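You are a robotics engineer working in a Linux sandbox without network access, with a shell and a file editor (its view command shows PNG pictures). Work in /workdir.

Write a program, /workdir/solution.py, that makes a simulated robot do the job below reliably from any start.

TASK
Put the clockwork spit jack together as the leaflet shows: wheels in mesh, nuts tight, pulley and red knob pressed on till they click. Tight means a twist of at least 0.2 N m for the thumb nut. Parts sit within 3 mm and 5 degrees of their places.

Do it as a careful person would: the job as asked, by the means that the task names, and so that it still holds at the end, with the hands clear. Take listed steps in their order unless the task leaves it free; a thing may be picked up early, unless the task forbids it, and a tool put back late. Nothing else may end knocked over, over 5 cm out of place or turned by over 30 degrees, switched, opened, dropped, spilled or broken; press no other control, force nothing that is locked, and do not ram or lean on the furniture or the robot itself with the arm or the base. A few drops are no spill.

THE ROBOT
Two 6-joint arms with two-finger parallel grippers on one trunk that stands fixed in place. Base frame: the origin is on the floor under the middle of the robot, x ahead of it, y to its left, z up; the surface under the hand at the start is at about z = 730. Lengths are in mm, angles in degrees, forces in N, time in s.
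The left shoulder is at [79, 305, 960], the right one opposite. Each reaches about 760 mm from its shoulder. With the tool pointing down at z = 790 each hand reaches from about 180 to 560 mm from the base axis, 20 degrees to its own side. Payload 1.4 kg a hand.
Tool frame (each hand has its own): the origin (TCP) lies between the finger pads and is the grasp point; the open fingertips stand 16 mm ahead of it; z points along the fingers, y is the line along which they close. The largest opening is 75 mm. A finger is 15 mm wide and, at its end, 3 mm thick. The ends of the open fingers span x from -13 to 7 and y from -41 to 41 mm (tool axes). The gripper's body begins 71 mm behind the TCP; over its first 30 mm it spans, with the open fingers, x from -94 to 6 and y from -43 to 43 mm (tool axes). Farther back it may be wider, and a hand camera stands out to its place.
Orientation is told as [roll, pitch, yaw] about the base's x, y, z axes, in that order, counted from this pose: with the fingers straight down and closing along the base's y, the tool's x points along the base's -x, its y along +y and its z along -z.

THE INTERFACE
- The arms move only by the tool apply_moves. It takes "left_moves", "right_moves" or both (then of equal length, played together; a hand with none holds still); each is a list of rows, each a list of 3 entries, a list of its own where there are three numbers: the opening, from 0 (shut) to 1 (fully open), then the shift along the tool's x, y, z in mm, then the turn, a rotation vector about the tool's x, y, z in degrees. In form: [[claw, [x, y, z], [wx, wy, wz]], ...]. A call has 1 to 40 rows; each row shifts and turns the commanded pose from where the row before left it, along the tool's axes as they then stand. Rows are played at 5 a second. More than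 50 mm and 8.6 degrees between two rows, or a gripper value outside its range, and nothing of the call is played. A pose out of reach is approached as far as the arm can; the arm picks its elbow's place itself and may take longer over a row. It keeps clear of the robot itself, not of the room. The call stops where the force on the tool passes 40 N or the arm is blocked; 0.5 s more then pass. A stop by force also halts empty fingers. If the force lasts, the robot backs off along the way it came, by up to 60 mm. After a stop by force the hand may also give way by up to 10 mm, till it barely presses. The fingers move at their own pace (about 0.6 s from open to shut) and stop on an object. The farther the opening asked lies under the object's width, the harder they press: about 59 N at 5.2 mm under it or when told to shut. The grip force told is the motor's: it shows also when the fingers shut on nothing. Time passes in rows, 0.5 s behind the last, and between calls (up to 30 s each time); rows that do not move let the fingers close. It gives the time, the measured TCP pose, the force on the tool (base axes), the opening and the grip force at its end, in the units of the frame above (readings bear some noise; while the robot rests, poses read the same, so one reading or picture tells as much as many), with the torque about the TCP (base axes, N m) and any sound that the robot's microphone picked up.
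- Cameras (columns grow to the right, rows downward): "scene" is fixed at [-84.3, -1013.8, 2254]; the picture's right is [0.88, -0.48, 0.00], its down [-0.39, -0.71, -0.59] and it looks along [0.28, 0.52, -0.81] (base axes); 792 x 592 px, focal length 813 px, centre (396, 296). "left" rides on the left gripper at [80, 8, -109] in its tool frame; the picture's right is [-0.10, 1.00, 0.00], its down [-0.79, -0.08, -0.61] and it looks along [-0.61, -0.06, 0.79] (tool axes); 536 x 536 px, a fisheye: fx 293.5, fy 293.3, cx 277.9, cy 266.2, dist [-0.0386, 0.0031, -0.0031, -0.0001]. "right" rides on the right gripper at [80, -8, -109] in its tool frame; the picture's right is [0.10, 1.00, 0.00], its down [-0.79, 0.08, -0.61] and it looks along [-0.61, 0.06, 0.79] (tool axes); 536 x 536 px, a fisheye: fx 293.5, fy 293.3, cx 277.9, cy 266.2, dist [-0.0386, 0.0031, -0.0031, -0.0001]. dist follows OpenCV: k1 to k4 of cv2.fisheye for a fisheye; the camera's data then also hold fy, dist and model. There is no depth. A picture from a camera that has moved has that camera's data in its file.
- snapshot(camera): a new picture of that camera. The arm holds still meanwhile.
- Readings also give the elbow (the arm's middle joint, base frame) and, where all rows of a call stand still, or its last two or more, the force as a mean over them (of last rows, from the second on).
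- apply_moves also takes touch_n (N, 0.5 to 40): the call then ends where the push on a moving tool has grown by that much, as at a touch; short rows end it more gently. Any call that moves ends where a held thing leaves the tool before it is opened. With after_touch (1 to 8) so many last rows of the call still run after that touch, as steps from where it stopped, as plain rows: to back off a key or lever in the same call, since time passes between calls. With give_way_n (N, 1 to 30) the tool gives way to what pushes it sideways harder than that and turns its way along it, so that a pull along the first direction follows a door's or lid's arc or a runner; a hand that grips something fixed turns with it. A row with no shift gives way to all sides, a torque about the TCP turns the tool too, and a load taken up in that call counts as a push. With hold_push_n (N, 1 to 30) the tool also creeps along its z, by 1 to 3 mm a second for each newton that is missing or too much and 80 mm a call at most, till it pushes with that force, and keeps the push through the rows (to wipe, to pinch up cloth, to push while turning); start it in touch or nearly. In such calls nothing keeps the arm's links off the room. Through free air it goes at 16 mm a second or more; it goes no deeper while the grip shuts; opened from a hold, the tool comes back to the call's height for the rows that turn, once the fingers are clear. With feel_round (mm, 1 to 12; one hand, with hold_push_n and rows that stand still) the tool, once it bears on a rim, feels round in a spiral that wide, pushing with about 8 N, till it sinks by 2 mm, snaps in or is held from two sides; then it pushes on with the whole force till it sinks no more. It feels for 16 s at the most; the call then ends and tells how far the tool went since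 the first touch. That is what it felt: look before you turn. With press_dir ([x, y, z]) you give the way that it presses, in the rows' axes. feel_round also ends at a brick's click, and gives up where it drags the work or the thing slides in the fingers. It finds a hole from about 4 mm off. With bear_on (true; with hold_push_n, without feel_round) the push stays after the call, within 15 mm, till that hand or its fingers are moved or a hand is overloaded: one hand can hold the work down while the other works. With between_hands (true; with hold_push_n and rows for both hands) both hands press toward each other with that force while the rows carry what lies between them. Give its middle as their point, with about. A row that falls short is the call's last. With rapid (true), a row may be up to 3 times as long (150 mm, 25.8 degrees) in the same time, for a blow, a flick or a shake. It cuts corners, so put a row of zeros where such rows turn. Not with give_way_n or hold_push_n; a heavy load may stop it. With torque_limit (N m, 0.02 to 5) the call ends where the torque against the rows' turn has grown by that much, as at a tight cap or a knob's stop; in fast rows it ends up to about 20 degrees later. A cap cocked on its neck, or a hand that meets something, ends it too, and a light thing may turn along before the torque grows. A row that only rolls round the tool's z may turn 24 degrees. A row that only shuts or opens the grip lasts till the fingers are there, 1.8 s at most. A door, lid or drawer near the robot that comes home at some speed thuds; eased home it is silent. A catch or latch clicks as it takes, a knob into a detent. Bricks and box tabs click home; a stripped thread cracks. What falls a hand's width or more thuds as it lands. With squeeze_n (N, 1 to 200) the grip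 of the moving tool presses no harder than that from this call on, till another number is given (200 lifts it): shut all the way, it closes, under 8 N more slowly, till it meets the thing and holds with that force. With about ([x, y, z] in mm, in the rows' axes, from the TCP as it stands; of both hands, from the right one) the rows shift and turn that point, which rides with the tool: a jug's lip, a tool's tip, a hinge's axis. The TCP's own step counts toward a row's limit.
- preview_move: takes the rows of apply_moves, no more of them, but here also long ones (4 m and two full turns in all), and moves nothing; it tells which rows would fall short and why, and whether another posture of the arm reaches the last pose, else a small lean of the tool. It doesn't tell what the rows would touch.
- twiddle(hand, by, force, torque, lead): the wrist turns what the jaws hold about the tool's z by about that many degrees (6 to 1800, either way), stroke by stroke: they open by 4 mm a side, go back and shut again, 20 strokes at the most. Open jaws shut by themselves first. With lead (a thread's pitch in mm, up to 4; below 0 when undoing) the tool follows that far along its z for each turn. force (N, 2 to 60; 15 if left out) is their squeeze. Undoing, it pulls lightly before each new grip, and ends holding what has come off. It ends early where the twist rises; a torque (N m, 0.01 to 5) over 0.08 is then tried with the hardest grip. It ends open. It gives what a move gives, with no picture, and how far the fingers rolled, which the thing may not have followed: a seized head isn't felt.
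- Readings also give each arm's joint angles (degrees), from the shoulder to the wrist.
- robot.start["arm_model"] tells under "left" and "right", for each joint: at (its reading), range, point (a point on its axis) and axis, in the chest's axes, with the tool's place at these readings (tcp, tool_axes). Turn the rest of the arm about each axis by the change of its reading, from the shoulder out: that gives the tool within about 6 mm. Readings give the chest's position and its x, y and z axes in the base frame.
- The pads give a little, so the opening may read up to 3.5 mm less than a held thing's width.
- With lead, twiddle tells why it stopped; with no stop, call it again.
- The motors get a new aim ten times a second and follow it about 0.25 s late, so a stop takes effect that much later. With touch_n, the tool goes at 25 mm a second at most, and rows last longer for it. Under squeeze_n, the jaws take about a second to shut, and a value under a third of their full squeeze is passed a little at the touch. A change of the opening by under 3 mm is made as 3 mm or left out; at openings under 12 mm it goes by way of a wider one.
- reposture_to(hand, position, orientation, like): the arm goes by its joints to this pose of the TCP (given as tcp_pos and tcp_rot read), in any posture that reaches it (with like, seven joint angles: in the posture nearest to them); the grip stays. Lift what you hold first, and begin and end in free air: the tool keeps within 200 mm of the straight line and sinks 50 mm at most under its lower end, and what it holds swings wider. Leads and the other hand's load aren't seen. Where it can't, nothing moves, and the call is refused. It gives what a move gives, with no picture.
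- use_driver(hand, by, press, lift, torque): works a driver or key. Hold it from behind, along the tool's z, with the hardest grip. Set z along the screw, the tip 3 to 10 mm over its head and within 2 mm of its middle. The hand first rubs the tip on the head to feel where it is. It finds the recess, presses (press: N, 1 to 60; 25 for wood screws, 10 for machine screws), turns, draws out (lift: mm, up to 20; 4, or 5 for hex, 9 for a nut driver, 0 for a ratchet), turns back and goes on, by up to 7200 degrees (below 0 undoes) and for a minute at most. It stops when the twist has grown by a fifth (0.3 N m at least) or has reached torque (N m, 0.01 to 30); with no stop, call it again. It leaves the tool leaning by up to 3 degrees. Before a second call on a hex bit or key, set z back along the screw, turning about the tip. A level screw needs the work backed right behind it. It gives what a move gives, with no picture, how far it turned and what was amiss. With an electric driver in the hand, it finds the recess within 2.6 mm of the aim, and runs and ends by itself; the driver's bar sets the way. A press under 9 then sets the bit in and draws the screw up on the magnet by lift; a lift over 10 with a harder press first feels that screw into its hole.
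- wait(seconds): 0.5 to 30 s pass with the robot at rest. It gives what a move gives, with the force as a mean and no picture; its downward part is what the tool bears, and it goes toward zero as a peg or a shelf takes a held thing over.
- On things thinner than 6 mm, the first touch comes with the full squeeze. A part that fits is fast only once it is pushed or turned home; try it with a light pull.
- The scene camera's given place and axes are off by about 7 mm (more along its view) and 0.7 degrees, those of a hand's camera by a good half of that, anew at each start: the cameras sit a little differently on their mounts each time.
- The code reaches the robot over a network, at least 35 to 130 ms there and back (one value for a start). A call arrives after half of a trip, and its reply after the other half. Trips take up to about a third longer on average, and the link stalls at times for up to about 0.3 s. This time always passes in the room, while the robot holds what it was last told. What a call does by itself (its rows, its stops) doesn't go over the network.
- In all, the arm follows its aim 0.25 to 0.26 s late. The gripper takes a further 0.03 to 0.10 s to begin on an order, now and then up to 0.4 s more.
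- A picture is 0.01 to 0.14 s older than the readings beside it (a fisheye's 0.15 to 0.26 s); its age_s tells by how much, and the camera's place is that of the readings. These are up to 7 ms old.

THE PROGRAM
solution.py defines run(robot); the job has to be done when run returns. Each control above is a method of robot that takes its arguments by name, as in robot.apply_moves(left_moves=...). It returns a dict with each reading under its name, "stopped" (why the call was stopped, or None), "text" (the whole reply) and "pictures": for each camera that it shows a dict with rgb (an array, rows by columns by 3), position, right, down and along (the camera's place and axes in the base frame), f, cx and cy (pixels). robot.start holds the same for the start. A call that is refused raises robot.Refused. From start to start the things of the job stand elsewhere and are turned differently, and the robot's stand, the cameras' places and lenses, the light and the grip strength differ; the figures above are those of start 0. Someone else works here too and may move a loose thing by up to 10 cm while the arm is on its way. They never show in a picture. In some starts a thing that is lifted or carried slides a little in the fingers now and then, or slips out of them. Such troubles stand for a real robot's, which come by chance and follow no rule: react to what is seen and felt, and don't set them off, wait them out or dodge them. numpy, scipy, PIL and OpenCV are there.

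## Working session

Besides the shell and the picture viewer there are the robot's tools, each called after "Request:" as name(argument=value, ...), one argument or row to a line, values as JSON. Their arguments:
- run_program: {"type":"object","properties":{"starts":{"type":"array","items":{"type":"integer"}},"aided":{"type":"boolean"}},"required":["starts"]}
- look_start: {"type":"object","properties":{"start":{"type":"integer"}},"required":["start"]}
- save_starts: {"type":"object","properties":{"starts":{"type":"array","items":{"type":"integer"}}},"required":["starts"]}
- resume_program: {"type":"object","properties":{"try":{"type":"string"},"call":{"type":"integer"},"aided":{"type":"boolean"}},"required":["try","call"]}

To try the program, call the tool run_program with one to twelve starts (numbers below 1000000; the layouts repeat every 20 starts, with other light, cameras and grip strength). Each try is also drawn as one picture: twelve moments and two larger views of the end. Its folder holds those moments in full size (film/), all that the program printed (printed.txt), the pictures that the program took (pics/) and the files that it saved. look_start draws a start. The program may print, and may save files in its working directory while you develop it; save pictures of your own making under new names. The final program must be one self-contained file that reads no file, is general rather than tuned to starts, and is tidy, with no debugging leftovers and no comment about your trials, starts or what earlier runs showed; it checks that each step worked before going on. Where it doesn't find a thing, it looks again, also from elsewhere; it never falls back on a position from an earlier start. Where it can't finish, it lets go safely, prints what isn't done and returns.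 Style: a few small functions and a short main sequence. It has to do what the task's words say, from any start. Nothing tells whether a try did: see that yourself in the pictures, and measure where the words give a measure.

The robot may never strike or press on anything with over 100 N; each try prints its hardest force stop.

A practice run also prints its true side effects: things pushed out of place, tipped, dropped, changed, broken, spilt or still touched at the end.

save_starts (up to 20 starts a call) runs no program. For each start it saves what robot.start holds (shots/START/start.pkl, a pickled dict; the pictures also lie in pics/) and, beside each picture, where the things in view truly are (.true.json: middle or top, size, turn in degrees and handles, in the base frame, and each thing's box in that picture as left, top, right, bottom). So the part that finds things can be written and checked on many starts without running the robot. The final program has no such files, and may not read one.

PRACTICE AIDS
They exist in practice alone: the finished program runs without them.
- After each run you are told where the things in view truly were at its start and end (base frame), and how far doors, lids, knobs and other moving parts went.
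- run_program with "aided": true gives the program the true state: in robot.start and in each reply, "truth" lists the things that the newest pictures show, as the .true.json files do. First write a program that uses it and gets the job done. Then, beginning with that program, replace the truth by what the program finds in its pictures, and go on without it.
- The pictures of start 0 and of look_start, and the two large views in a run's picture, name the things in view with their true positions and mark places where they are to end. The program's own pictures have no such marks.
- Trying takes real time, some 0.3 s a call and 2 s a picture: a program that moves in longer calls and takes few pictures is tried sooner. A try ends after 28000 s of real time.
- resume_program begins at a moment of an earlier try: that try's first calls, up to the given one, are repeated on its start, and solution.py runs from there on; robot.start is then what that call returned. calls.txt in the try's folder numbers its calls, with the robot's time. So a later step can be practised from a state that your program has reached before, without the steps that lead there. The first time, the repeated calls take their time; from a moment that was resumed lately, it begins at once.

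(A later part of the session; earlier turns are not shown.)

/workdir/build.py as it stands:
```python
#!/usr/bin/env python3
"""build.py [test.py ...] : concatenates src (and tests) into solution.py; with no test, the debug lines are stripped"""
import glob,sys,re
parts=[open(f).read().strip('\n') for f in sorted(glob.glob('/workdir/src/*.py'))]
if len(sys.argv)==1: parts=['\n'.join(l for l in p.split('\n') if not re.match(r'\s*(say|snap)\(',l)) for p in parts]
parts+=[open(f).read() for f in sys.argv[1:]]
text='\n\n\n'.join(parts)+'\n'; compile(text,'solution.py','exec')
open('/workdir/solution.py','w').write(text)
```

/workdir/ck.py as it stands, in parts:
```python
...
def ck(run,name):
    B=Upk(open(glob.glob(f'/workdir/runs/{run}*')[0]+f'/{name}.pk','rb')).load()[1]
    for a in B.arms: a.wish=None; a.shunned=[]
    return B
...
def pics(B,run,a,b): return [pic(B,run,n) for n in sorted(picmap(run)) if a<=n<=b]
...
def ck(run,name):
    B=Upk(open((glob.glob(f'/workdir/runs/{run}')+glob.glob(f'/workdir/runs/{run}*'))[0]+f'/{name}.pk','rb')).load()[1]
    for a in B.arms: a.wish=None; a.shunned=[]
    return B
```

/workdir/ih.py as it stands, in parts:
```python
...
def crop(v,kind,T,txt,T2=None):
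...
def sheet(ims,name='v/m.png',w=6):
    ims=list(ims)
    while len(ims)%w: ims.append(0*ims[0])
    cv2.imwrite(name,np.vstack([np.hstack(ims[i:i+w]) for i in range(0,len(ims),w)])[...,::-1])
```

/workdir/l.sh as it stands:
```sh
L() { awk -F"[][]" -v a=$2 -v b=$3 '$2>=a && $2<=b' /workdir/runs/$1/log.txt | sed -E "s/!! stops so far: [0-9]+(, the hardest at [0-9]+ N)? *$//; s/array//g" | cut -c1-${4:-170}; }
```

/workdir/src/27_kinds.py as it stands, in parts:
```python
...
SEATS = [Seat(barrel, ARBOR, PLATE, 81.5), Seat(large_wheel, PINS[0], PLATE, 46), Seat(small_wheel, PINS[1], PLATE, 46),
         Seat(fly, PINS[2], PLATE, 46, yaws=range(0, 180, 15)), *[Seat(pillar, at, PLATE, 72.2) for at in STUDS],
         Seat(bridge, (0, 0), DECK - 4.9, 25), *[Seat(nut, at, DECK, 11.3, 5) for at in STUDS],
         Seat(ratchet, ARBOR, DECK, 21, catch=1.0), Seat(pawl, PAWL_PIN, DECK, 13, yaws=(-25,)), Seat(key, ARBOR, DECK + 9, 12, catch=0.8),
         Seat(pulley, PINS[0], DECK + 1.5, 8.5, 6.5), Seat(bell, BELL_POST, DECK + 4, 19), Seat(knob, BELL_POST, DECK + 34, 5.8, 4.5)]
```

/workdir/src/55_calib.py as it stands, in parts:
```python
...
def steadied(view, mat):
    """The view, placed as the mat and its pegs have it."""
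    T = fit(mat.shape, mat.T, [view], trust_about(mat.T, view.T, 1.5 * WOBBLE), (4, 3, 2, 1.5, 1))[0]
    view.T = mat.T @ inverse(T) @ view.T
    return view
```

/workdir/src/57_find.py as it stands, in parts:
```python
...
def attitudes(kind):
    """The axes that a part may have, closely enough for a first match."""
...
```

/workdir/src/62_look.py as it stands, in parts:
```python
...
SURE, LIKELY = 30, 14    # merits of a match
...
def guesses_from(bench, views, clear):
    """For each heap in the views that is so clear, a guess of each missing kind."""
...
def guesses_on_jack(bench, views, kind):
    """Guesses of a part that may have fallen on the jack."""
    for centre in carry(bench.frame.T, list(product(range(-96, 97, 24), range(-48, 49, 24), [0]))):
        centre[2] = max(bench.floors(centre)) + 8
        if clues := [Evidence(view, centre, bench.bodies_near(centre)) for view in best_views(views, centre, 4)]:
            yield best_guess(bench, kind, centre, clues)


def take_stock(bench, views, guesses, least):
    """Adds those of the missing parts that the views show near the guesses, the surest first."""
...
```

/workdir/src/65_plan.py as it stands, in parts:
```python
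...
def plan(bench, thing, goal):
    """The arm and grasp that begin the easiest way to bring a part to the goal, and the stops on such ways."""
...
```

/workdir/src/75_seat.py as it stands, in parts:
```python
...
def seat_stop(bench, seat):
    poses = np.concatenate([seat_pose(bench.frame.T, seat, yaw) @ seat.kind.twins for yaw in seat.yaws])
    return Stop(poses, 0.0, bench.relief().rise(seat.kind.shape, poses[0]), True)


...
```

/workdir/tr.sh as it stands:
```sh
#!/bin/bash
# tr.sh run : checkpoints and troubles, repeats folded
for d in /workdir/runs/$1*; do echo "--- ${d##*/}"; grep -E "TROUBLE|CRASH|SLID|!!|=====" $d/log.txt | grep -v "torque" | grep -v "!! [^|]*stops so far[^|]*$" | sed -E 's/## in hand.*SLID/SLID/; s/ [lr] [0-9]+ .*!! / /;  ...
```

```bash
cd /workdir && cat > _t.py <<'EOF'
from ih import *
import dev,time
run='050_start41'; B=ck(run,'s7'); br=[t for t in B.things if t.kind is bridge][0]; B.things.remove(br)
V=[steadied(v,B.mat) for v in pics(B,run,447,459)]; print(len(V))
t=time.time(); print(len(attitudes(bridge)))
g=guesses_from(B,V,0.5); print([(round(a),c.round()) for a,b,c in g],time.time()-t)
take_stock(B,V,g,SURE); print(time.time()-t)
f=[t for t in B.things if t.kind is bridge]
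ims=[]
if f:
    T=f[0].T; print(T.round(2)); ims=[crop(v,bridge,T,'a') for v in V]
V2=[steadied(v,B.mat) for v in pics(B,run,560,575)]
for x in f: B.things.remove(x)
t=time.time(); g=list(guesses_on_jack(B,V2,bridge)); print(sorted([round(a) for a,b,c in g])[-5:],time.time()-t); take_stock(B,V2,g,SURE); print(time.time()-t)
f=[t for t in B.things if t.kind is bridge]
if f:
    T=f[0].T; print(T.round(2)); ims+=[crop(v,bridge,T,'b') for v in V2]
    try: print(plan(B,f[0],seat_stop(B,SEATS[7]))[1])
    except Stuck as e: print(e)
sheet([cv2.resize(i,None,fx=1.5,fy=1.5) for i in ims],w=4)
EOF
python3 _t.py
```

```text
4
5712
[(-29, array([212., -74., 792.])), (75, array([ 321., -106.,  794.])), (216, array([382., -51., 783.])), (148, array([ 438., -108.,  773.])), (283, array([431., -56., 775.])), (-28, array([501., -49., 775.])), (12, array([ 541., -207.,  827.])), (2, array([ 551., -211.,  834.])), (-2, array([576., -57., 818.])), (163, array([625.,  12., 818.])), (50, array([625.,  75., 823.])), (136, array([639.,  -7., 827.])), (145, array([662.,  50., 834.]))] 5.693404197692871
## found bridge 232 [423.27 -50.46 789.97] 18
7.950083494186401
[[  0.97   0.09   0.25 416.58]
 [ -0.14   0.97   0.19 -54.69]
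 [ -0.22  -0.22   0.95 768.77]
 [  0.     0.     0.     1.  ]]
[] 0.3969852924346924
0.39701271057128906
```

View /workdir/v/m.png

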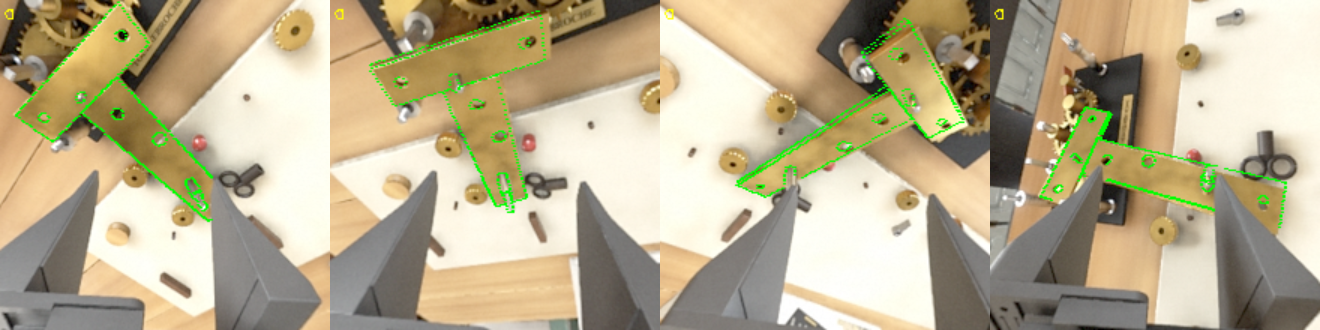

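```bash
cd /workdir && python3 build.py && python3 lint.py; awk 'length>140' solution.py | wc -l; cat runs/04[23579]_*/log.txt runs/050_*/log.txt | grep TROUBLE | sed 's/^\[[0-9]*\] ## TROUBLE //; s/travel .*/travel/' | sort | uniq -c | sort -rn; grep -l "slipped" runs/0[345]*/log.txt | while read f; do echo $f $(grep -h "slipped" $f | sed 's/## TROUBLE the//; s/has slipped.*//' | tr '\n' ' ') $(grep -c "Not done" $(dirname $f)/printed.txt); done
```

```text
lines 2093 longest [140, 140, 140, 140, 140] over 140: 0 longest fn [(22, 'unload'), (24, 'get_bearings'), (24, 'tap_in'), (27, 'calibrate'), (27, 'route'), (30, 'screw_down')]
0
      8 the pawl isn't where it was
      6 the thumb nut has slipped out of the fingers
      6 no grasp brings the bridge to its place
      5 travel
      5 the ratchet isn't where it was
      4 the frame isn't where it was
      4 no grasp brings the fly to its place
      3 the thumb nut isn't where it was
      3 the pillar isn't where it was
      3 the fingers don't get round the pawl
      3 the bell has slipped out of the fingers
      3 a key is nowhere to be seen
      2 the spring barrel isn't where it was
      2 the red knob isn't where it was
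      2 the ratchet has slipped out of the fingers
      2 the pillar has slipped out of the fingers
      2 the large wheel isn't where it was
      2 the key isn't where it was
      2 the frame has slipped out of the fingers
      2 the fly isn't where it was
      2 the fingers don't get round the large wheel
      2 a pose is out of reach
      1 there is no free way for the hand
      1 the spring barrel has slipped out of the fingers
      1 the small wheel has slipped out of the fingers
      1 the pulley doesn't click
      1 the pillar sits too high
      1 the pillar doesn't go home
      1 the pawl isn't on its peg
      1 the pawl has slipped out of the fingers
      1 the key has slipped out of the fingers
      1 the fly sits too high
      1 the fingers missed the thumb nut
      1 the fingers missed the fly
      1 the fingers don't get round the spring barrel
      1 the fingers don't get round the bridge
      1 the fingers don't get round the bell
      1 the bridge isn't on its peg
      1 the bridge has slipped out of the fingers
      1 the bridge doesn't sit right
      1 the bridge doesn't go home
      1 the bell isn't where it was
runs/034_start12/log.txt [111] thumb nut [798] thumb nut 0
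runs/040_start4/log.txt [392] pillar 1
runs/042_start0/log.txt [504] thumb nut 0
runs/042_start8/log.txt [970] bell 0
runs/042_start9/log.txt [874] ratchet 0
runs/043_start24/log.txt [178] spring barrel [281] small wheel [888] thumb nut 0
runs/043_start27/log.txt [746] thumb nut [1041] ratchet 0
runs/043_start34/log.txt [1104] bell 0
runs/043_start39/log.txt [331] pillar 0
runs/045_start21/log.txt [460] pillar 0
runs/046_start36/log.txt [417] pillar [1154] pawl 0
runs/046_start46/log.txt [205] large wheel [783] thumb nut 0
runs/047_start20/log.txt [872] thumb nut [1325] pawl 0
runs/047_start28/log.txt [999] bell 0
runs/047_start29/log.txt [743] thumb nut 0
runs/049_start59/log.txt [188] frame [520] thumb nut 0
runs/050_start41/log.txt [145] frame [444] bridge 1
runs/050_start74/log.txt [1085] key 0
```

```bash
cd /workdir && free -m; for d in runs/050_* runs/049_*; do grep "===== s16" $d/log.txt | cut -c1-80; head -3 $d/log.txt >/dev/null; grep "===== bring" $d/log.txt | cut -c1-80; done; cp -r src src_051; python3 build.py t/common.py
```

```text
               total        used        free      shared  buff/cache   available
Mem:            3984         382        2972          13         904        3602
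Swap:              0           0           0
[133] ## ===== bring_frame clock 322.7 cpu 93 MB 331 08:08
[1150] ## ===== s16 clock 2465.5 cpu 185 MB 436 08:35
[134] ## ===== bring_frame clock 314.8 cpu 88 MB 323 08:07
[1084] ## ===== s16 clock 2380.8 cpu 163 MB 438 08:34
[134] ## ===== bring_frame clock 325.6 cpu 72 MB 325 08:07
[1106] ## ===== s16 clock 2281.0 cpu 158 MB 435 08:32
[132] ## ===== bring_frame clock 318.4 cpu 80 MB 329 08:07
[135] ## ===== bring_frame clock 324.9 cpu 66 MB 321 08:07
[1263] ## ===== s16 clock 2727.7 cpu 209 MB 447 08:37
[135] ## ===== bring_frame clock 326.9 cpu 93 MB 338 08:07
[1131] ## ===== s16 clock 2352.4 cpu 139 MB 464 07:56
[133] ## ===== bring_frame clock 326.8 cpu 73 MB 329 07:28
[1076] ## ===== s16 clock 2307.9 cpu 152 MB 421 07:55
[135] ## ===== bring_frame clock 323.1 cpu 92 MB 329 07:29
[1205] ## ===== s16 clock 2549.2 cpu 180 MB 431 07:57
[134] ## ===== bring_frame clock 333.5 cpu 101 MB 331 07:30
[1010] ## ===== s16 clock 2183.3 cpu 123 MB 409 07:53
[135] ## ===== bring_frame clock 339.6 cpu 69 MB 333 07:29
[1089] ## ===== s16 clock 2296.7 cpu 133 MB 419 07:55
[135] ## ===== bring_frame clock 333.6 cpu 70 MB 329 07:28
[1131] ## ===== s16 clock 2379.9 cpu 168 MB 471 07:57
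[134] ## ===== bring_frame clock 322.0 cpu 102 MB 329 07:30
```

Request:
run_program(
  starts=[91,61,48,50,52,53],
)

```text
start 91: the program ran to its end; ended at 2304 s after 1020 calls; force stops 0; side effects: none; picture: runs/051_start91/film.png
truly, at the start (base frame, mm): jack frame middle [606.0, -73.0, 790.0], turned -90.0 degrees; spring barrel middle [589.0, 105.0, 769.0], turned -90.0 degrees; large wheel middle [544.0, 202.0, 777.0], turned -15.0 degrees; small wheel middle [671.0, 207.0, 769.0], turned -152.0 degrees; fan fly middle [642.0, 321.0, 769.0], turned 132.0 degrees; steel pillar middle [482.0, -120.0, 770.0], turned -23.0 degrees; steel pillar middle [521.0, 66.0, 770.0], turned -125.0 degrees; steel pillar middle [455.0, 67.0, 758.0], turned 74.0 degrees; brass bridge middle [634.0, -399.0, 776.0], turned -90.0 degrees; ratchet middle [519.0, 339.0, 746.0], turned -88.0 degrees; steel pawl middle [458.0, 117.0, 734.0], turned -81.0 degrees; winding key middle [438.0, -487.0, 736.0], turned -88.0 degrees; bronze bell middle [566.0, -243.0, 757.0], turned -90.0 degrees; thumb nut middle [497.0, 12.0, 749.0], turned 90.0 degrees; thumb nut middle [482.0, -61.0, 749.0], turned 180.0 degrees; thumb nut middle [499.0, -384.0, 749.0], turned -144.0 degrees
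truly, at the end (base frame, mm): jack frame middle [314.0, 4.0, 778.0], turned -90.0 degrees; spring barrel middle [313.0, 57.0, 771.0], turned -139.0 degrees; large wheel middle [322.0, 17.0, 779.0], turned -56.0 degrees; small wheel middle [307.0, -15.0, 770.0], turned 108.0 degrees; steel pillar middle [314.0, -86.0, 771.0], turned 47.0 degrees; steel pillar middle [273.0, 91.0, 771.0], turned 174.0 degrees; steel pillar middle [353.0, 92.0, 771.0], turned 110.0 degrees; brass bridge middle [314.0, 2.0, 821.0], turned -90.0 degrees; ratchet middle [313.0, 57.0, 808.0], turned -179.0 degrees; steel pawl middle [302.0, 77.0, 808.0], turned -116.0 degrees; winding key middle [313.0, 57.0, 834.0], turned 91.0 degrees; bronze bell middle [314.0, -41.0, 823.0], turned -10.0 degrees; thumb nut middle [353.0, 92.0, 811.0], turned 94.0 degrees; thumb nut middle [273.0, 91.0, 811.0], turned -85.0 degrees; thumb nut middle [314.0, -86.0, 811.0], turned -109.0 degrees; boxwood pulley middle [322.0, 17.0, 812.0], turned 38.0 degrees
Trying again, as the pawl may sit badly in the fingers.

start 61: the program ran to its end; ended at 2204 s after 974 calls; force stops 0; side effects: none; picture: runs/051_start61/film.png
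truly, at the start (base frame, mm): jack frame middle [576.0, 194.0, 790.0], turned 87.0 degrees; spring barrel middle [570.0, 363.0, 769.0], turned -173.0 degrees; large wheel middle [474.0, 625.0, 766.0], turned -105.0 degrees; small wheel middle [618.0, 475.0, 769.0], turned 92.0 degrees; fan fly middle [427.0, 269.0, 769.0], turned 142.0 degrees; steel pillar middle [382.0, 573.0, 737.0], turned -90.0 degrees; steel pillar middle [408.0, 533.0, 758.0], turned 79.0 degrees; steel pillar middle [499.0, 444.0, 770.0], turned 3.0 degrees; brass bridge middle [584.0, -149.0, 776.0], turned -90.0 degrees; ratchet middle [546.0, 549.0, 746.0], turned 139.0 degrees; steel pawl middle [470.0, 118.0, 746.0], turned 179.0 degrees; winding key middle [496.0, -19.0, 763.0], turned 46.0 degrees; bronze bell middle [440.0, 180.0, 757.0], turned -22.0 degrees; thumb nut middle [497.0, -110.0, 749.0], turned -172.0 degrees; thumb nut middle [423.0, -106.0, 749.0], turned 66.0 degrees; thumb nut middle [430.0, 78.0, 749.0], turned 178.0 degrees
truly, at the end (base frame, mm): jack frame middle [314.0, -9.0, 778.0], turned -93.0 degrees; spring barrel middle [317.0, 44.0, 771.0], turned 113.0 degrees; large wheel middle [324.0, 3.0, 779.0], turned -174.0 degrees; small wheel middle [306.0, -26.0, 770.0], turned -47.0 degrees; steel pillar middle [309.0, -99.0, 771.0], turned -71.0 degrees; steel pillar middle [279.0, 82.0, 771.0], turned -42.0 degrees; steel pillar middle [359.0, 77.0, 771.0], turned -24.0 degrees; brass bridge middle [314.0, -9.0, 821.0], turned -94.0 degrees; ratchet middle [317.0, 44.0, 808.0], turned -3.0 degrees; steel pawl middle [307.0, 65.0, 808.0], turned -118.0 degrees; winding key middle [317.0, 44.0, 834.0], turned 87.0 degrees; bronze bell middle [311.0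, -52.0, 823.0], turned -54.0 degrees; thumb nut middle [309.0, -99.0, 811.0], turned 155.0 degrees; thumb nut middle [279.0, 81.0, 811.0], turned 165.0 degrees; thumb nut middle [359.0, 77.0, 811.0], turned 172.0 degrees; boxwood pulley middle [324.0, 3.0, 812.0], turned 77.0 degrees
Trying again, as the fingers don't get round the large wheel.

start 48: the program ran to its end; ended at 2424 s after 1134 calls; force stops 0; side effects: none; picture: runs/051_start48/film.png
truly, at the start (base frame, mm): jack frame middle [556.0, -123.0, 790.0], turned -90.0 degrees; spring barrel middle [564.0, 95.0, 769.0], turned 131.0 degrees; large wheel middle [433.0, 272.0, 777.0], turned -33.0 degrees; small wheel middle [514.0, 229.0, 769.0], turned -90.0 degrees; fan fly middle [557.0, 283.0, 769.0], turned 161.0 degrees; steel pillar middle [581.0, 237.0, 770.0], turned 89.0 degrees; steel pillar middle [510.0, 309.0, 770.0], turned -89.0 degrees; steel pillar middle [624.0, 185.0, 770.0], turned 170.0 degrees; brass bridge middle [584.0, -449.0, 776.0], turned -90.0 degrees; ratchet middle [432.0, 129.0, 746.0], turned -145.0 degrees; steel pawl middle [429.0, -213.0, 746.0], turned -47.0 degrees; winding key middle [447.0, -452.0, 763.0], turned -16.0 degrees; bronze bell middle [440.0, -41.0, 757.0], turned 43.0 degrees; thumb nut middle [486.0, -288.0, 749.0], turned 13.0 degrees; thumb nut middle [424.0, -299.0, 749.0], turned 52.0 degrees; thumb nut middle [404.0, -356.0, 737.0], turned -3.0 degrees
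truly, at the end (base frame, mm): jack frame middle [309.0, 3.0, 778.0], turned -89.0 degrees; spring barrel middle [309.0, 56.0, 771.0], turned 88.0 degrees; large wheel middle [318.0, 16.0, 779.0], turned -101.0 degrees; small wheel middle [302.0, -15.0, 770.0], turned 152.0 degrees; steel pillar middle [268.0, 91.0, 771.0], turned 10.0 degrees; steel pillar middle [348.0, 92.0, 771.0], turned -130.0 degrees; steel pillar middle [311.0, -87.0, 771.0], turned 81.0 degrees; brass bridge middle [310.0, 2.0, 821.0], turned -89.0 degrees; ratchet middle [308.0, 56.0, 808.0], turned 91.0 degrees; steel pawl middle [297.0, 75.0, 808.0], turned -115.0 degrees; winding key middle [309.0, 56.0, 834.0], turned 90.0 degrees; bronze bell middle [310.0, -42.0, 823.0], turned 64.0 degrees; thumb nut middle [268.0, 91.0, 811.0], turned 142.0 degrees; thumb nut middle [348.0, 92.0, 811.0], turned 49.0 degrees; thumb nut middle [310.0, -87.0, 811.0], turned -6.0 degrees; boxwood pulley middle [318.0, 16.0, 812.0], turned -50.0 degrees
Trying again, as the bridge doesn't sit right.
Trying again, as the pawl doesn't go home.

start 50: the program ran to its end; ended at 2584 s after 1206 calls; force stops 0; side effects: none; picture: runs/051_start50/film.png
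truly, at the start (base frame, mm): jack frame middle [556.0, -84.0, 790.0], turned -90.0 degrees; spring barrel middle [618.0, 103.0, 769.0], turned 108.0 degrees; large wheel middle [603.0, 209.0, 777.0], turned 12.0 degrees; small wheel middle [432.0, 259.0, 769.0], turned -34.0 degrees; fan fly middle [576.0, 363.0, 758.0], turned -75.0 degrees; steel pillar middle [528.0, 207.0, 770.0], turned 39.0 degrees; steel pillar middle [480.0, 104.0, 770.0], turned -1.0 degrees; steel pillar middle [488.0, 189.0, 770.0], turned 127.0 degrees; brass bridge middle [584.0, -410.0, 776.0], turned -90.0 degrees; ratchet middle [413.0, 100.0, 743.0], turned 35.0 degrees; steel pawl middle [414.0, -109.0, 743.0], turned -176.0 degrees; winding key middle [406.0, -301.0, 751.0], turned 147.0 degrees; bronze bell middle [454.0, 16.0, 757.0], turned -159.0 degrees; thumb nut middle [409.0, -426.0, 740.0], turned 95.0 degrees; thumb nut middle [499.0, -292.0, 749.0], turned -124.0 degrees; thumb nut middle [462.0, -461.0, 749.0], turned -5.0 degrees
truly, at the end (base frame, mm): jack frame middle [296.0, 5.0, 778.0], turned -90.0 degrees; spring barrel middle [296.0, 58.0, 771.0], turned 29.0 degrees; large wheel middle [304.0, 17.0, 779.0], turned -61.0 degrees; small wheel middle [289.0, -14.0, 770.0], turned -112.0 degrees; fan fly middle [301.0, -42.0, 771.0], turned -165.0 degrees; steel pillar middle [296.0, -85.0, 771.0], turned -31.0 degrees; steel pillar middle [335.0, 93.0, 771.0], turned -20.0 degrees; steel pillar middle [255.0, 93.0, 771.0], turned 66.0 degrees; brass bridge middle [296.0, 4.0, 821.0], turned -90.0 degrees; ratchet middle [296.0, 58.0, 808.0], turned 1.0 degrees; steel pawl middle [285.0, 78.0, 808.0], turned -115.0 degrees; winding key middle [295.0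, 58.0, 834.0], turned -90.0 degrees; bronze bell middle [296.0, -39.0, 823.0], turned -111.0 degrees; thumb nut middle [255.0, 93.0, 811.0], turned 120.0 degrees; thumb nut middle [335.0, 93.0, 811.0], turned -142.0 degrees; thumb nut middle [296.0, -85.0, 811.0], turned 64.0 degrees
Trying again, as the fly may sit badly in the fingers.
Trying again, as the red knob may sit badly in the fingers.

start 52: the program ran to its end; ended at 2363 s after 1194 calls; force stops 0; side effects: none; picture: runs/051_start52/film.png
truly, at the start (base frame, mm): jack frame middle [506.0, 77.0, 790.0], turned -90.0 degrees; spring barrel middle [551.0, 268.0, 769.0], turned -80.0 degrees; large wheel middle [389.0, 194.0, 777.0], turned -172.0 degrees; small wheel middle [477.0, 421.0, 769.0], turned 8.0 degrees; fan fly middle [541.0, 470.0, 769.0], turned -167.0 degrees; steel pillar middle [384.0, 297.0, 770.0], turned -72.0 degrees; steel pillar middle [413.0, 548.0, 737.0], turned -1.0 degrees; steel pillar middle [555.0, 512.0, 770.0], turned -9.0 degrees; brass bridge middle [534.0, -249.0, 776.0], turned -90.0 degrees; ratchet middle [391.0, 97.0, 746.0], turned -155.0 degrees; steel pawl middle [533.0, 422.0, 746.0], turned -47.0 degrees; winding key middle [445.0, -361.0, 763.0], turned 160.0 degrees; bronze bell middle [413.0, -108.0, 757.0], turned 85.0 degrees; thumb nut middle [359.0, -14.0, 740.0], turned -73.0 degrees; thumb nut middle [384.0, -174.0, 749.0], turned -150.0 degrees; thumb nut middle [397.0, 44.0, 749.0], turned 72.0 degrees
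truly, at the end (base frame, mm): jack frame middle [278.0, 7.0, 778.0], turned -90.0 degrees; spring barrel middle [278.0, 60.0, 771.0], turned -102.0 degrees; large wheel middle [288.0, 20.0, 779.0], turned 139.0 degrees; small wheel middle [271.0, -11.0, 770.0], turned -104.0 degrees; steel pillar middle [318.0, 95.0, 771.0], turned -61.0 degrees; steel pillar middle [238.0, 95.0, 771.0], turned -46.0 degrees; steel pillar middle [279.0, -83.0, 771.0], turned -127.0 degrees; brass bridge middle [278.0, 6.0, 821.0], turned -90.0 degrees; ratchet middle [278.0, 60.0, 808.0], turned 90.0 degrees; steel pawl middle [268.0, 80.0, 808.0], turned -114.0 degrees; winding key middle [278.0, 60.0, 834.0], turned -90.0 degrees; bronze bell middle [278.0, -37.0, 823.0], turned 114.0 degrees; thumb nut middle [279.0, -83.0, 811.0], turned -171.0 degrees; thumb nut middle [238.0, 95.0, 811.0], turned -176.0 degrees; thumb nut middle [318.0, 95.0, 811.0], turned -87.0 degrees; boxwood pulley middle [288.0, 20.0, 812.0], turned -96.0 degrees
Trying again, as the thumb nut has slipped out of the fingers.
Trying again, as the thumb nut has slipped out of the fingers.

start 53: the program ran to its end; ended at 2431 s after 1199 calls; force stops 0; side effects: none; picture: runs/051_start53/film.png
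truly, at the start (base frame, mm): jack frame middle [506.0, -23.0, 790.0], turned -90.0 degrees; spring barrel middle [489.0, 155.0, 769.0], turned -90.0 degrees; large wheel middle [469.0, 247.0, 777.0], turned -90.0 degrees; small wheel middle [584.0, 221.0, 769.0], turned 133.0 degrees; fan fly middle [416.0, 355.0, 769.0], turned 105.0 degrees; steel pillar middle [401.0, 202.0, 770.0], turned 177.0 degrees; steel pillar middle [460.0, 414.0, 770.0], turned 67.0 degrees; steel pillar middle [474.0, 335.0, 770.0], turned -135.0 degrees; brass bridge middle [534.0, -349.0, 776.0], turned -90.0 degrees; ratchet middle [557.0, 315.0, 746.0], turned -61.0 degrees; steel pawl middle [555.0, 374.0, 746.0], turned 53.0 degrees; winding key middle [426.0, -473.0, 751.0], turned -156.0 degrees; bronze bell middle [466.0, -193.0, 757.0], turned -90.0 degrees; thumb nut middle [359.0, -430.0, 740.0], turned -80.0 degrees; thumb nut middle [358.0, -108.0, 740.0], turned 75.0 degrees; thumb nut middle [383.0, 22.0, 749.0], turned -4.0 degrees
truly, at the end (base frame, mm): jack frame middle [275.0, 43.0, 778.0], turned -90.0 degrees; spring barrel middle [275.0, 96.0, 771.0], turned -119.0 degrees; large wheel middle [284.0, 56.0, 779.0], turned -165.0 degrees; small wheel middle [268.0, 25.0, 770.0], turned 58.0 degrees; steel pillar middle [315.0, 132.0, 771.0], turned -169.0 degrees; steel pillar middle [235.0, 132.0, 771.0], turned 98.0 degrees; brass bridge middle [275.0, 42.0, 821.0], turned -90.0 degrees; ratchet middle [275.0, 96.0, 808.0], turned -179.0 degrees; steel pawl middle [264.0, 117.0, 808.0], turned -116.0 degrees; winding key middle [275.0, 96.0, 834.0], turned -92.0 degrees; bronze bell middle [275.0, -1.0, 823.0], turned -58.0 degrees; thumb nut middle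 [275.0, -47.0, 811.0], turned -5.0 degrees; thumb nut middle [235.0, 131.0, 811.0], turned 38.0 degrees; thumb nut middle [315.0, 131.0, 811.0], turned -5.0 degrees; boxwood pulley middle [284.0, 56.0, 812.0], turned -168.0 degrees; bell knob middle [275.0, -1.0, 846.0], turned -148.0 degrees
Trying again, as the small wheel may sit badly in the fingers.
Trying again, as the bridge doesn't sit right.
Trying again, as the thumb nut isn't where it was.
```

```bash
cd /workdir; ./tr.sh 051 | fold -w 250; grep -l "Not done" runs/051_*/printed.txt
```

```text
--- 051_start48
bring_frame[134] s0[153] s1[184] s2[206] s3[230] s4[259] s5[287] s6[313] s7[343] <[391] the bridge doesn't sit right> s8[431] s9[564] s10[715] s11[862] s12[898] <[936] the pawl doesn't go home> s13[990] s14[1010] <[1038] snap> s15[1042] s16[1061] <[1
128] snap> finished[1134] 
--- 051_start50
bring_frame[132] s0[187] s1[221] s2[246] s3[286] <[299] the fly may sit badly in the fingers> s4[354] s5[380] s6[419] s7[461] s8[487] s9[629] s10[794] s11[956] s12[992] s13[1057] s14[1079] <[1100] snap> s15[1104] s16[1132] <[1156] the red knob may si
t badly in the fingers> <[1200] snap> finished[1206] 
--- 051_start52
bring_frame[133] <[168] SLID> s0[190] s1[217] s2[238] s3[260] s4[285] s5[312] s6[369] s7[395] s8[444] <[455] stopped in row 6 (left hand): the held thing left the tool; the> <[456] the thumb nut has slipped out of the fingers> <[482] stopped in row 6
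 (left hand): the held thing left the tool; the> <[483] the thumb nut has slipped out of the fingers> s9[599] s10[829] s11[1042] s12[1077] s13[1098] s14[1121] <[1142] snap> s15[1146] s16[1167] <[1188] snap> finished[1194] 
--- 051_start53
bring_frame[133] s0[155] s1[187] s2[211] <[223] the small wheel may sit badly in the fingers> s3[270] s4[295] s5[320] s6[347] s7[372] <[388] SLID> <[392] stopped in row 4 (right hand): the held thing left the tool; the> <[413] the bridge doesn't sit 
right> s8[449] <[596] stopped in row 1 (left hand): the held thing left the tool; the> s9[610] s10[809] <[828] the thumb nut isn't where it was> s11[1036] s12[1062] s13[1091] <[1102] SLID> s14[1117] <[1138] snap> s15[1142] s16[1161] <[1193] snap> fin
ished[1199] 
--- 051_start61
bring_frame[129] s0[146] s1[179] <[188] the fingers don't get round the large wheel> s2[230] s3[259] s4[285] s5[313] s6[338] s7[398] s8[428] s9[533] s10[649] s11[798] s12[827] s13[865] s14[892] <[910] snap> s15[914] s16[939] <[968] snap> finished[974
] 
--- 051_start91
bring_frame[135] s0[158] s1[189] s2[215] s3[238] s4[263] s5[288] s6[313] s7[340] s8[389] s9[496] s10[623] s11[769] s12[794] <[806] SLID> <[806] the pawl may sit badly in the fingers> s13[858] s14[947] <[966] snap> s15[970] <[981] SLID> s16[993] <[101
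4] snap> finished[1020] 
```

```bash
cd /workdir; . ./l.sh; L 051_start48 356 392 170 | grep "##"; echo; L 051_start48 903 936 170 | grep "##"; echo;  L 051_start53 380 413 170 | grep "##\|!!"
```

```text
[358] ## in hand (0.56, 510, ([ 0. ,  0. , -0.8, -0.4,  0.6, -0.2])) (0.55, 510, ([ 0. ,  0. , -0.9, -0.5,  0.6, -0.2])) 
[358] ## next True 4.0 0
[358] ## next True 4.0 0
[362] ## in hand (0.55, 595, ([ 0.1, -0.1, -0.1, -0.2,  0.2, -0. ])) (0.53, 595, ([-0. , -0.1, -0.2, -0.2,  0.3, -0.1])) 
[362] ## jack 0.88 [-0.6 -1.   2.1  0.1  0.  -0.2]
[367] ## tap [0. 0.] 0.0 [-1.1  0.1 -8.7] [ 0.1  0.9 -1.6] 691.93
[368] ## slide 0.0 [0. 0.] -4 [-0.8  0.6 10.1] [ 0.4 -0.3  0.2] [0.  0.8 3.4]
[369] ## slide -1.5 [-1.4  1.4] -2 [-0.5  0.3  9. ] [-0.1 -0.6 -0.6] [-2.6 -2.1  0.4]
[370] ## slide 1.5 [-0. -4.] -2 [-0.1 -0.3  8.3] [ 1.2 -1.4 -0. ] [-0.4  3.6  0.8]
[371] ## slide -3.0 [2.8 2.8] -2 [0.  0.2 5.3] [-0.7  0.3 -0.6] [-3.2 -1.  -1.9]
[372] ## slide 3.0 [-4.  0.] -2 [-0.2  0.3  4.7] [ 0.5 -1.6  0.6] [ 2.2  3.5 -1.5]
[373] ## slide 0.0 [ 2.8 -2.8] -2 [ 0.7 -0.5  3.8] [ 0.4 -0.4  0.2] [-3.2 -2.2 -2.5]
[374] ## slide 0.0 [0. 4.] -2 [0.2 1.1 4.2] [-0.2  0.   0. ] [-0.8 -3.6 -2.1]
[375] ## slide -1.5 [-2.8 -2.8] -2 [-0.4  0.1  2.5] [ 0.3 -0.3 -0.3] [ 1.   5.1 -1.4]
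[375] ## end [-0.4  0.1  2.5  0.3 -0.3 -0.3]
[379] ## jack 0.68 [-1.   1.   0.2  0.3  0.2  0. ]
[379] ## height bridge 1 [(0.46, 1.4), (0.49, 2.2), (0.53, 2.7), (0.51, 3.7), (0.36, 7.2)] [-0.2  0.3  2.7  0.1 -0.6 -0.3]
[391] ## jack 0.76 [-2.1  1.3 -0.4  0.   0.2 -0. ]
[391] ## jack 0.49 [-0.1  1.6 -1.3  0.2  0.2 -0. ]
[391] ## jack 0.67 [-0.8  0.6 -1.6 -0.1  0.1  0. ]
[391] ## jack 0.41 [0.3 1.4 0.1 0.1 0.2 0.1]
[391] ## height bridge 4 [(0.5, 1.2), (0.48, 1.4), (0.46, 1.8), (0.39, 3.4), (0.23, 7.4)] [ 0.1 -0.4  1.2  0.4 -2.6 -0.3]
[391] ## TROUBLE the bridge doesn't sit right

[904] ## approach pawl right 63 [ 0.4  0.3  0.1  0.  -0.   0.2] 28.3 [ 8.1 -1.3 18.9] [ 0.   0.2 -1. ]
[904] ## way in [0. 0. 0.]
[907] ## at [0.9 0.2 1.6] [-0.1 -0.  -0.2  0.1  0.  -0.2]
[910] ## in hand (0.47, 74, ([-0.2,  0.1,  0.1, -0. , -0.2, -0.2])) (0.48, 75, ([-0.4,  0.1,  0.4,  0. ,  0. , -0.2])) 
[910] ## next True 4.5 0
[910] ## next True 4.5 0
[914] ## in hand (0.39, 47, ([ 0.1, -0.3,  0.3,  0.1, -0.2, -0. ])) (0.39, 46, ([-0.3, -0.2,  0.6,  0.1, -0.4, -0. ])) 
[914] ## jack 0.53 [-1.7  2.5  0.9  0.5  0.2 -0. ]
[918] ## tap [0. 0.] 0.0 [-0.4 -1.3 -1. ] [-0.3 -0.6  3.9] 0.01
[923] ## tap [1.  0.5] -0.8 [ 1.3 -0.4 -6.9] [0.7 0.9 4.2] 315.44
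[924] ## slide 0 [0. 0.] -4 [ 1.3 -0.4  5.8] [ 0.1 -0.1  0.1] [-0.3 -0.3  7.7]
[925] ## slide 0 [-1.4  1.4] -2 [0.8 0.1 5.8] [ 0.1 -0.1  0.1] [-0.1 -1.1  3.9]
[926] ## slide 0 [-0. -4.] -2 [ 0.9 -0.4  5.3] [ 0.3 -0.1  0.1] [1.9 2.3 7.1]
[927] ## slide 0 [2.8 2.8] -2 [1.2 0.1 5.7] [-0.   0.1  0.1] [-3.6 -4.7  3.7]
[928] ## slide 0 [-4.  0.] -2 [0.8 0.3 5.3] [-0.1 -0.4 -0.2] [2.7 1.2 7.7]
[929] ## slide 0 [ 2.8 -2.8] -2 [ 1.1 -0.1  5. ] [0.7 0.4 0.1] [-1.   1.8  6.8]
[930] ## slide 0 [0. 4.] -2 [1.  0.3 5.9] [-0.1  0.   0.1] [-2.2 -3.   3.7]
[931] ## slide 0 [-2.8 -2.8] -2 [0.8 0.2 6.5] [ 0.8 -0.7  0.1] [2.  1.7 2.5]
[932] ## slide 0 [ 4. -0.] -2 [1.  0.3 5.5] [-0.   0.4  0.2] [-3.3 -3.4  3. ]
[933] ## slide 0 [-2.8  2.8] -2 [0.9 0.5 5.5] [-0.2  0.   0.1] [ 1.  -0.3  7.5]
[934] ## slide 0 [ 0. -4.] -2 [ 1.2 -0.4  6.2] [ 0.8 -0.4  0.2] [0.6 1.4 0.7]
[935] ## slide 0 [2.8 2.8] -2 [0.8 0.6 6. ] [0.2 0.4 0.1] [-1.9 -3.   3.9]
[936] ## slide 0 [-4.  0.] -2 [0.7 0.3 5.6] [ 0.3 -0.8  0. ] [1.6 1.  6.1]
[936] ## TROUBLE the pawl doesn't go home

[381] ## at [-0.4 -0.4  0.7] [ 0.   0.1 -0.3  0.1  0.  -0. ]
[384] ## in hand (0.52, 565, ([ 0.1, -0.2,  0.1,  0.1, -0.1, -0.2])) (0.53, 565, ([ 0.1, -0.2,  0.3,  0.1, -0.2, -0.2])) 
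[384] ## next True 0.4 0
[384] ## next True 0.4 0
[388] ## in hand (0.25, 379, ([-0.9,  0.9,  3.3, -0.4,  0.7,  0.8])) (0.43, 555, ([ 2. ,  0.1, 10. , -0.5, -3.3,  0.2])) SLID
[388] ## jack 0.73 [-0.2 -1.1 -1.6 -0.  -0.1 -0.2]
[392] r 4  [282.2, 50.2, 837.2] F [-1.3, -0.7, 0.1] M [0.04, -0.01, 0.03] w 0.0 44.6 !! stopped in row 4 (right hand): the held thing left the tool; the commanded pose is
[393] ## end [ 0.1 -1.  21.  -0.3 -0.1  0.1]
[397] ## jack 0.61 [-0.8  0.   0.4 -0.   0.   0.1]
[397] ## height bridge 1 [(0.25, 3.1), (0.29, 4.4), (0.3, 7.1), (0.33, 9.4), (0.41, 11.7)] [-1.  -0.2 11.7  2.   0.4  0.5]
[413] ## jack 0.4 [0.9 1.1 3.1 0.1 0.1 0.2]
[413] ## jack 0.5 [-0.6  1.5  2.3 -0.1  0.1  0.3]
[413] ## jack 0.5 [ 0.6  0.8  2.   0.  -0.1  0.1]
[413] ## jack 0.64 [-1.7  0.1  2.3  0.1 -0.  -0.2]
[413] ## height bridge 4 [(0.22, 3.2), (0.27, 5.8), (0.37, 7.8), (0.44, 8.7), (0.46, 9.4)] [-1.  -0.4  9.4  3.7  0.3  0.5]
[413] ## TROUBLE the bridge doesn't sit right
```

```bash
cd /workdir && . ./l.sh; L 051_start50 286 299 170 ; echo; L 051_start50 1132 1156 170; echo;  L 051_start53 211 223 170; echo; L 051_start91 794 806 170
```

```text
[286] ## jack 0.6 [-1.6  0.3  0.3  0.   0.1  0. ]
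[286] ## jack 0.53 [-1.6 -0.  -0.4  0.1  0.1  0.2]
[286] ## jack 0.62 [-1.4 -0.  -0.1 -0.1  0.1  0. ]
[286] ## jack 0.55 [-0.4 -0.   0.1  0.1  0.   0.1]
[286] ## height small wheel 4 [(0.41, 0.6), (0.41, 0.6), (0.29, 1.6), (0.13, 8.1), (0.12, 12.2)] [-0.  -0.2  0.6 -0.   0.1 -0.1]
[286] ## ===== s3 clock 667.8 cpu 119 MB 462 09:36
[286] ## plan fly 0 cost 1.4 0.8 1
[287] r 0 anchor [273.4, -4.5, 846.8] F [0.1, 0.5, 1.1] M [0.03, 0.0, -0.04] w 74.5 0.0 
[288] r 40  [300.7, -465.8, 930.8] F [1.2, -0.6, 0.4] M [0.04, 0.01, 0.01] w 74.5 0.0 
[289] l 0 anchor [280.5, 467.0, 929.5] F [0.2, 0.0, 0.4] M [0.0, -0.01, -0.02] w 29.5 0.1 
[290] l 39  [575.2, 357.9, 804.9] F [0.9, -0.7, 0.9] M [0.01, 0.03, 0.0] w 56.5 0.1 
[291] ## approach fly left 148 [-0.8  0.7 -0.4 -0.  -0.  -0.5] 42.4 [ 0.   1.6 50.5] [-0.  -0.3 -0.9]
[291] ## way in [0. 0. 0.]
[292] l 2  [574.0, 362.5, 789.0] F [0.8, 0.0, 1.0] M [-0.02, 0.03, 0.0] w 56.5 0.1 
[293] l 4  [573.8, 365.0, 774.3] F [-0.8, -0.5, 0.5] M [0.03, 0.04, -0.01] w 56.5 0.0 
[294] l 2  [573.5, 361.3, 774.3] F [3.5, 1.1, -0.4] M [-0.04, 0.01, -0.04] w 56.5 0.2 
[295] l 2  [573.8, 360.6, 776.9] F [0.8, 1.4, -0.1] M [-0.02, -0.03, 0.0] w 56.5 0.1 
[296] l 2  [578.6, 360.0, 777.2] F [-1.7, -0.6, -0.2] M [0.05, 0.01, -0.03] w 56.5 0.1 
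[296] ## at [-3.4  0.2 -0.5] [ 0.   0.1 -0.6  0.6 -0.  -0. ]
[297] l 1 {'squeeze_n': 60} [578.6, 359.9, 777.2] F [0.2, 1.4, 1.9] M [-0.03, -0.01, 0.04] w 41.0 56.6 
[298] l 4  [576.3, 361.9, 797.9] F [-0.2, -1.0, -0.9] M [0.0, -0.01, -0.01] w 41.0 57.1 
[299] ## in hand (0.65, 185, ([ 0.6, -0.1,  0.5,  0. , -0.1, -0.2])) (0.63, 192, ([ 0.1, -0.2,  2. , -0.1,  0.8, -0.2])) 
[299] ## TROUBLE the fly may sit badly in the fingers

[1132] ## jack 0.51 [-0.   0.2  0.5 -0.2  0.   0.1]
[1132] ## height bell 1 [(0.47, -0.4), (0.48, 0.6), (0.23, 3.2), (0.11, 9.4), (0.07, 12.0)] [-0.2  0.1  0.6  0.3  0.   0.2]
[1132] ## ===== s16 clock 2441.4 cpu 186 MB 472 09:58
[1133] r 0 anchor [294.7, -40.1, 872.8] F [0.0, 0.1, -1.1] M [-0.02, -0.01, -0.01] w 29.5 0.1 
[1134] r 40  [421.0, -375.7, 890.9] F [-3.1, 1.1, -0.2] M [0.0, -0.01, 0.03] w 75.0 0.0 
[1135] r 12  [420.3, -390.5, 787.6] F [0.2, 1.1, 1.1] M [0.02, 0.0, 0.01] w 75.0 0.0 
[1137] r 0 anchor [418.9, -389.9, 786.1] F [-0.6, 0.3, 1.0] M [0.01, -0.03, 0.01] w 75.0 0.0 
[1138] r 32  [445.4, -325.2, 795.8] F [0.2, -1.3, 1.1] M [0.03, 0.01, -0.03] w 75.0 0.1 
[1140] r 0 anchor [443.6, -325.6, 792.7] F [-1.3, -0.3, 0.0] M [0.04, 0.04, -0.03] w 75.0 0.0 
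[1141] r 28  [428.1, -364.1, 807.3] F [0.8, -0.7, -0.2] M [-0.03, 0.0, -0.02] w 75.0 0.0 
[1143] r 0 anchor [428.1, -364.8, 807.5] F [1.4, -0.5, 0.1] M [-0.01, -0.02, -0.02] w 75.0 0.1 
[1144] r 25  [420.7, -332.3, 805.2] F [-2.6, 0.2, 0.6] M [0.0, 0.01, -0.03] w 75.0 0.0 
[1145] ## way up red knob 0 4 [39. -7.]
[1145] ## way up red knob 0 4 [38. -7.]
[1145] ## inspect red knob 34 ((0.43622653471841544, 0.006328288015340807), 0)
[1145] ## plan red knob 0 cost 5.8 0.5 1
[1146] r 0 anchor [420.8, -332.2, 805.2] F [-0.6, -1.0, 0.4] M [0.01, -0.03, -0.04] w 75.0 0.0 
[1147] r 28  [409.3, -352.9, 773.7] F [1.9, -1.2, -0.5] M [-0.02, 0.0, 0.04] w 27.2 0.1 
[1148] ## approach red knob right 59 [ 0.7 -0.   0.  -0.   0.  -0. ] 13.2 [-1.3  0.  18.9] [ 0.2  0.  -1. ]
[1148] ## way in [-4.  0.  0.]
[1149] r 2  [406.2, -353.1, 761.2] F [-0.6, 0.4, 0.9] M [0.02, 0.04, 0.01] w 27.2 0.2 
[1150] r 4  [403.5, -352.2, 745.9] F [0.7, -0.1, 1.2] M [-0.02, 0.03, 0.0] w 27.2 0.0 
[1151] r 2  [404.6, -350.6, 746.0] F [-1.3, -0.8, 1.3] M [-0.02, 0.02, 0.02] w 27.2 0.3 
[1152] r 2  [405.2, -350.5, 746.5] F [0.6, -1.2, -1.1] M [0.02, 0.04, -0.04] w 27.2 0.1 
[1153] r 2  [406.1, -349.9, 747.4] F [-1.2, -0.7, -1.2] M [-0.01, -0.01, 0.02] w 27.2 0.3 
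[1153] ## at [ 4.6 -0.9  1.1] [ 0.  -0.3 -0.2 -1.  -0.  -0.1]
[1154] r 1 {'squeeze_n': 60} [406.5, -350.3, 748.0] F [-1.4, -0.7, -0.3] M [-0.04, 0.0, 0.0] w 12.8 57.2 
[1155] r 4  [416.3, -352.6, 769.8] F [-0.3, -0.4, -1.0] M [-0.02, -0.04, -0.02] w 12.8 57.2 
[1156] ## in hand (0.72, 45, ([-1. ,  0. , -0.2, -0. , -0.2,  0. ])) (0.74, 51, ([-2.4, -0.1,  3.2,  0. ,  9.5,  0. ])) 
[1156] ## TROUBLE the red knob may sit badly in the fingers

[211] ## jack 0.64 [-0.3 -0.4  0.7 -0.1 -0.1 -0.2]
[211] ## height large wheel 1 [(0.42, -0.3), (0.43, 0.3), (0.17, 5.9), (0.17, 8.6), (0.15, 12.2)] [ 0.1  0.3  0.3 -0.1  0.1  0. ]
[211] ## ===== s2 clock 498.7 cpu 84 MB 380 09:33
[211] ## plan small wheel 0 cost 1.3 0.9 1
[212] l 0 anchor [281.0, 48.9, 840.1] F [-0.2, -1.1, -0.1] M [-0.01, -0.03, -0.02] w 30.0 0.0 
[213] l 40  [584.1, 223.5, 828.5] F [0.3, 0.5, 1.1] M [-0.01, 0.01, -0.03] w 30.0 0.0 
[214] l 2  [584.0, 223.5, 828.4] F [0.8, 0.0, 1.0] M [-0.03, 0.0, 0.03] w 30.0 0.0 
[215] ## approach small wheel left 136 [-1.2 -0.1 -0.3  0.1 -0.   0. ] 15.6 [-1.6  0.  58.4] [ 0.3  0.  -0.9]
[215] ## way in [0. 0. 0.]
[216] l 2  [581.7, 218.3, 818.4] F [4.2, -0.4, 0.3] M [0.04, 0.05, 0.02] w 30.0 0.1 
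[217] l 4  [581.1, 216.0, 801.6] F [0.8, 0.6, 0.8] M [-0.01, 0.05, -0.01] w 30.0 0.0 
[218] l 2  [583.6, 222.7, 803.5] F [3.5, -0.2, -0.8] M [0.01, -0.01, 0.01] w 30.0 0.0 
[219] l 2  [581.0, 218.1, 804.7] F [1.1, 0.7, -0.7] M [-0.04, 0.01, -0.02] w 30.0 0.0 
[220] l 2  [584.3, 214.7, 804.1] F [-1.5, 0.6, -1.1] M [0.01, -0.06, 0.0] w 30.0 0.0 
[220] ## at [-2.1  3.   0.1] [-0.  -0.2  0.1  0.1 -0.1 -0.1]
[221] l 1 {'squeeze_n': 60} [584.3, 214.7, 803.9] F [-1.8, 0.4, 0.1] M [-0.03, -0.02, 0.0] w 14.9 57.5 
[222] l 4  [582.9, 221.5, 824.1] F [3.4, 0.3, -2.3] M [-0.03, -0.01, 0.03] w 14.9 57.7 
[223] ## in hand (0.43, 165, ([-0.1,  1. ,  0.3, -0.8,  0.4,  0.6])) (0.47, 162, ([ 0. ,  1. ,  0. , -0.9,  0.3,  0.6])) 
[223] ## TROUBLE the small wheel may sit badly in the fingers

[794] ## jack 0.56 [-0.5  0.  -0.1  0.   0.  -0.1]
[794] ## height ratchet 1 [(0.44, -0.5), (0.38, 0.3), (0.17, 7.7), (0.17, 9.1), (0.16, 11.0)] [-0.2  0.1 -0.5  0.1 -0.   0. ]
[794] ## ===== s12 clock 1842.8 cpu 149 MB 439 09:52
[794] ## plan pawl 0 cost 8.1 1.1 61
[795] l 0 anchor [315.0, 57.4, 850.3] F [0.0, -0.2, -0.9] M [-0.02, -0.01, 0.02] w 44.4 0.1 
[796] l 27  [454.3, 124.3, 771.4] F [-0.4, 0.5, 0.9] M [0.02, 0.05, 0.03] w 19.2 0.2 
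[797] ## approach pawl left 37 [-0.4 -1.2  0.1  0.  -0.   0.7] 12 [-1.3 -0.5 18.9] [ 0.2  0.1 -1. ]
[797] ## way in [-2.   3.5  0. ]
[798] l 2  [454.1, 129.2, 762.6] F [0.1, -0.4, 2.1] M [0.01, 0.04, 0.0] w 19.2 0.1 
[799] l 2  [452.0, 125.6, 760.1] F [0.2, 0.3, 0.9] M [0.03, 0.03, -0.02] w 19.2 0.1 
[800] l 3  [451.5, 125.6, 749.4] F [0.0, 0.3, 1.7] M [-0.01, 0.03, 0.0] w 19.2 0.0 
[801] l 2  [450.4, 124.0, 747.2] F [-3.2, 1.8, 0.4] M [-0.03, -0.01, 0.04] w 19.2 0.1 
[802] l 2  [450.7, 123.7, 747.5] F [-1.0, 1.7, 2.4] M [-0.02, -0.01, 0.0] w 19.2 0.1 
[803] l 2  [451.1, 123.5, 748.1] F [-0.5, 1.0, -0.3] M [-0.02, 0.02, 0.03] w 19.2 0.1 
[803] ## at [ 3.8 -2.2  1.1] [ 0.  -0.2 -0.3 -1.  -0.  -0.1]
[804] l 1 {'squeeze_n': 60} [455.2, 120.3, 750.0] F [1.7, -0.3, 0.7] M [0.01, 0.03, -0.01] w 11.1 56.7 
[805] l 4  [459.7, 118.0, 771.2] F [-1.7, 0.7, -2.4] M [-0.03, -0.06, 0.01] w 11.1 56.6 
[806] ## in hand (0.18, 3, ([ 0.7,  0.1,  0.1, -0. , -0.1,  0.1])) (0.44, 31, ([-5.9, -0.3, -0. ,  0.1,  0.1,  0.2])) SLID
[806] ## TROUBLE the pawl may sit badly in the fingers
```

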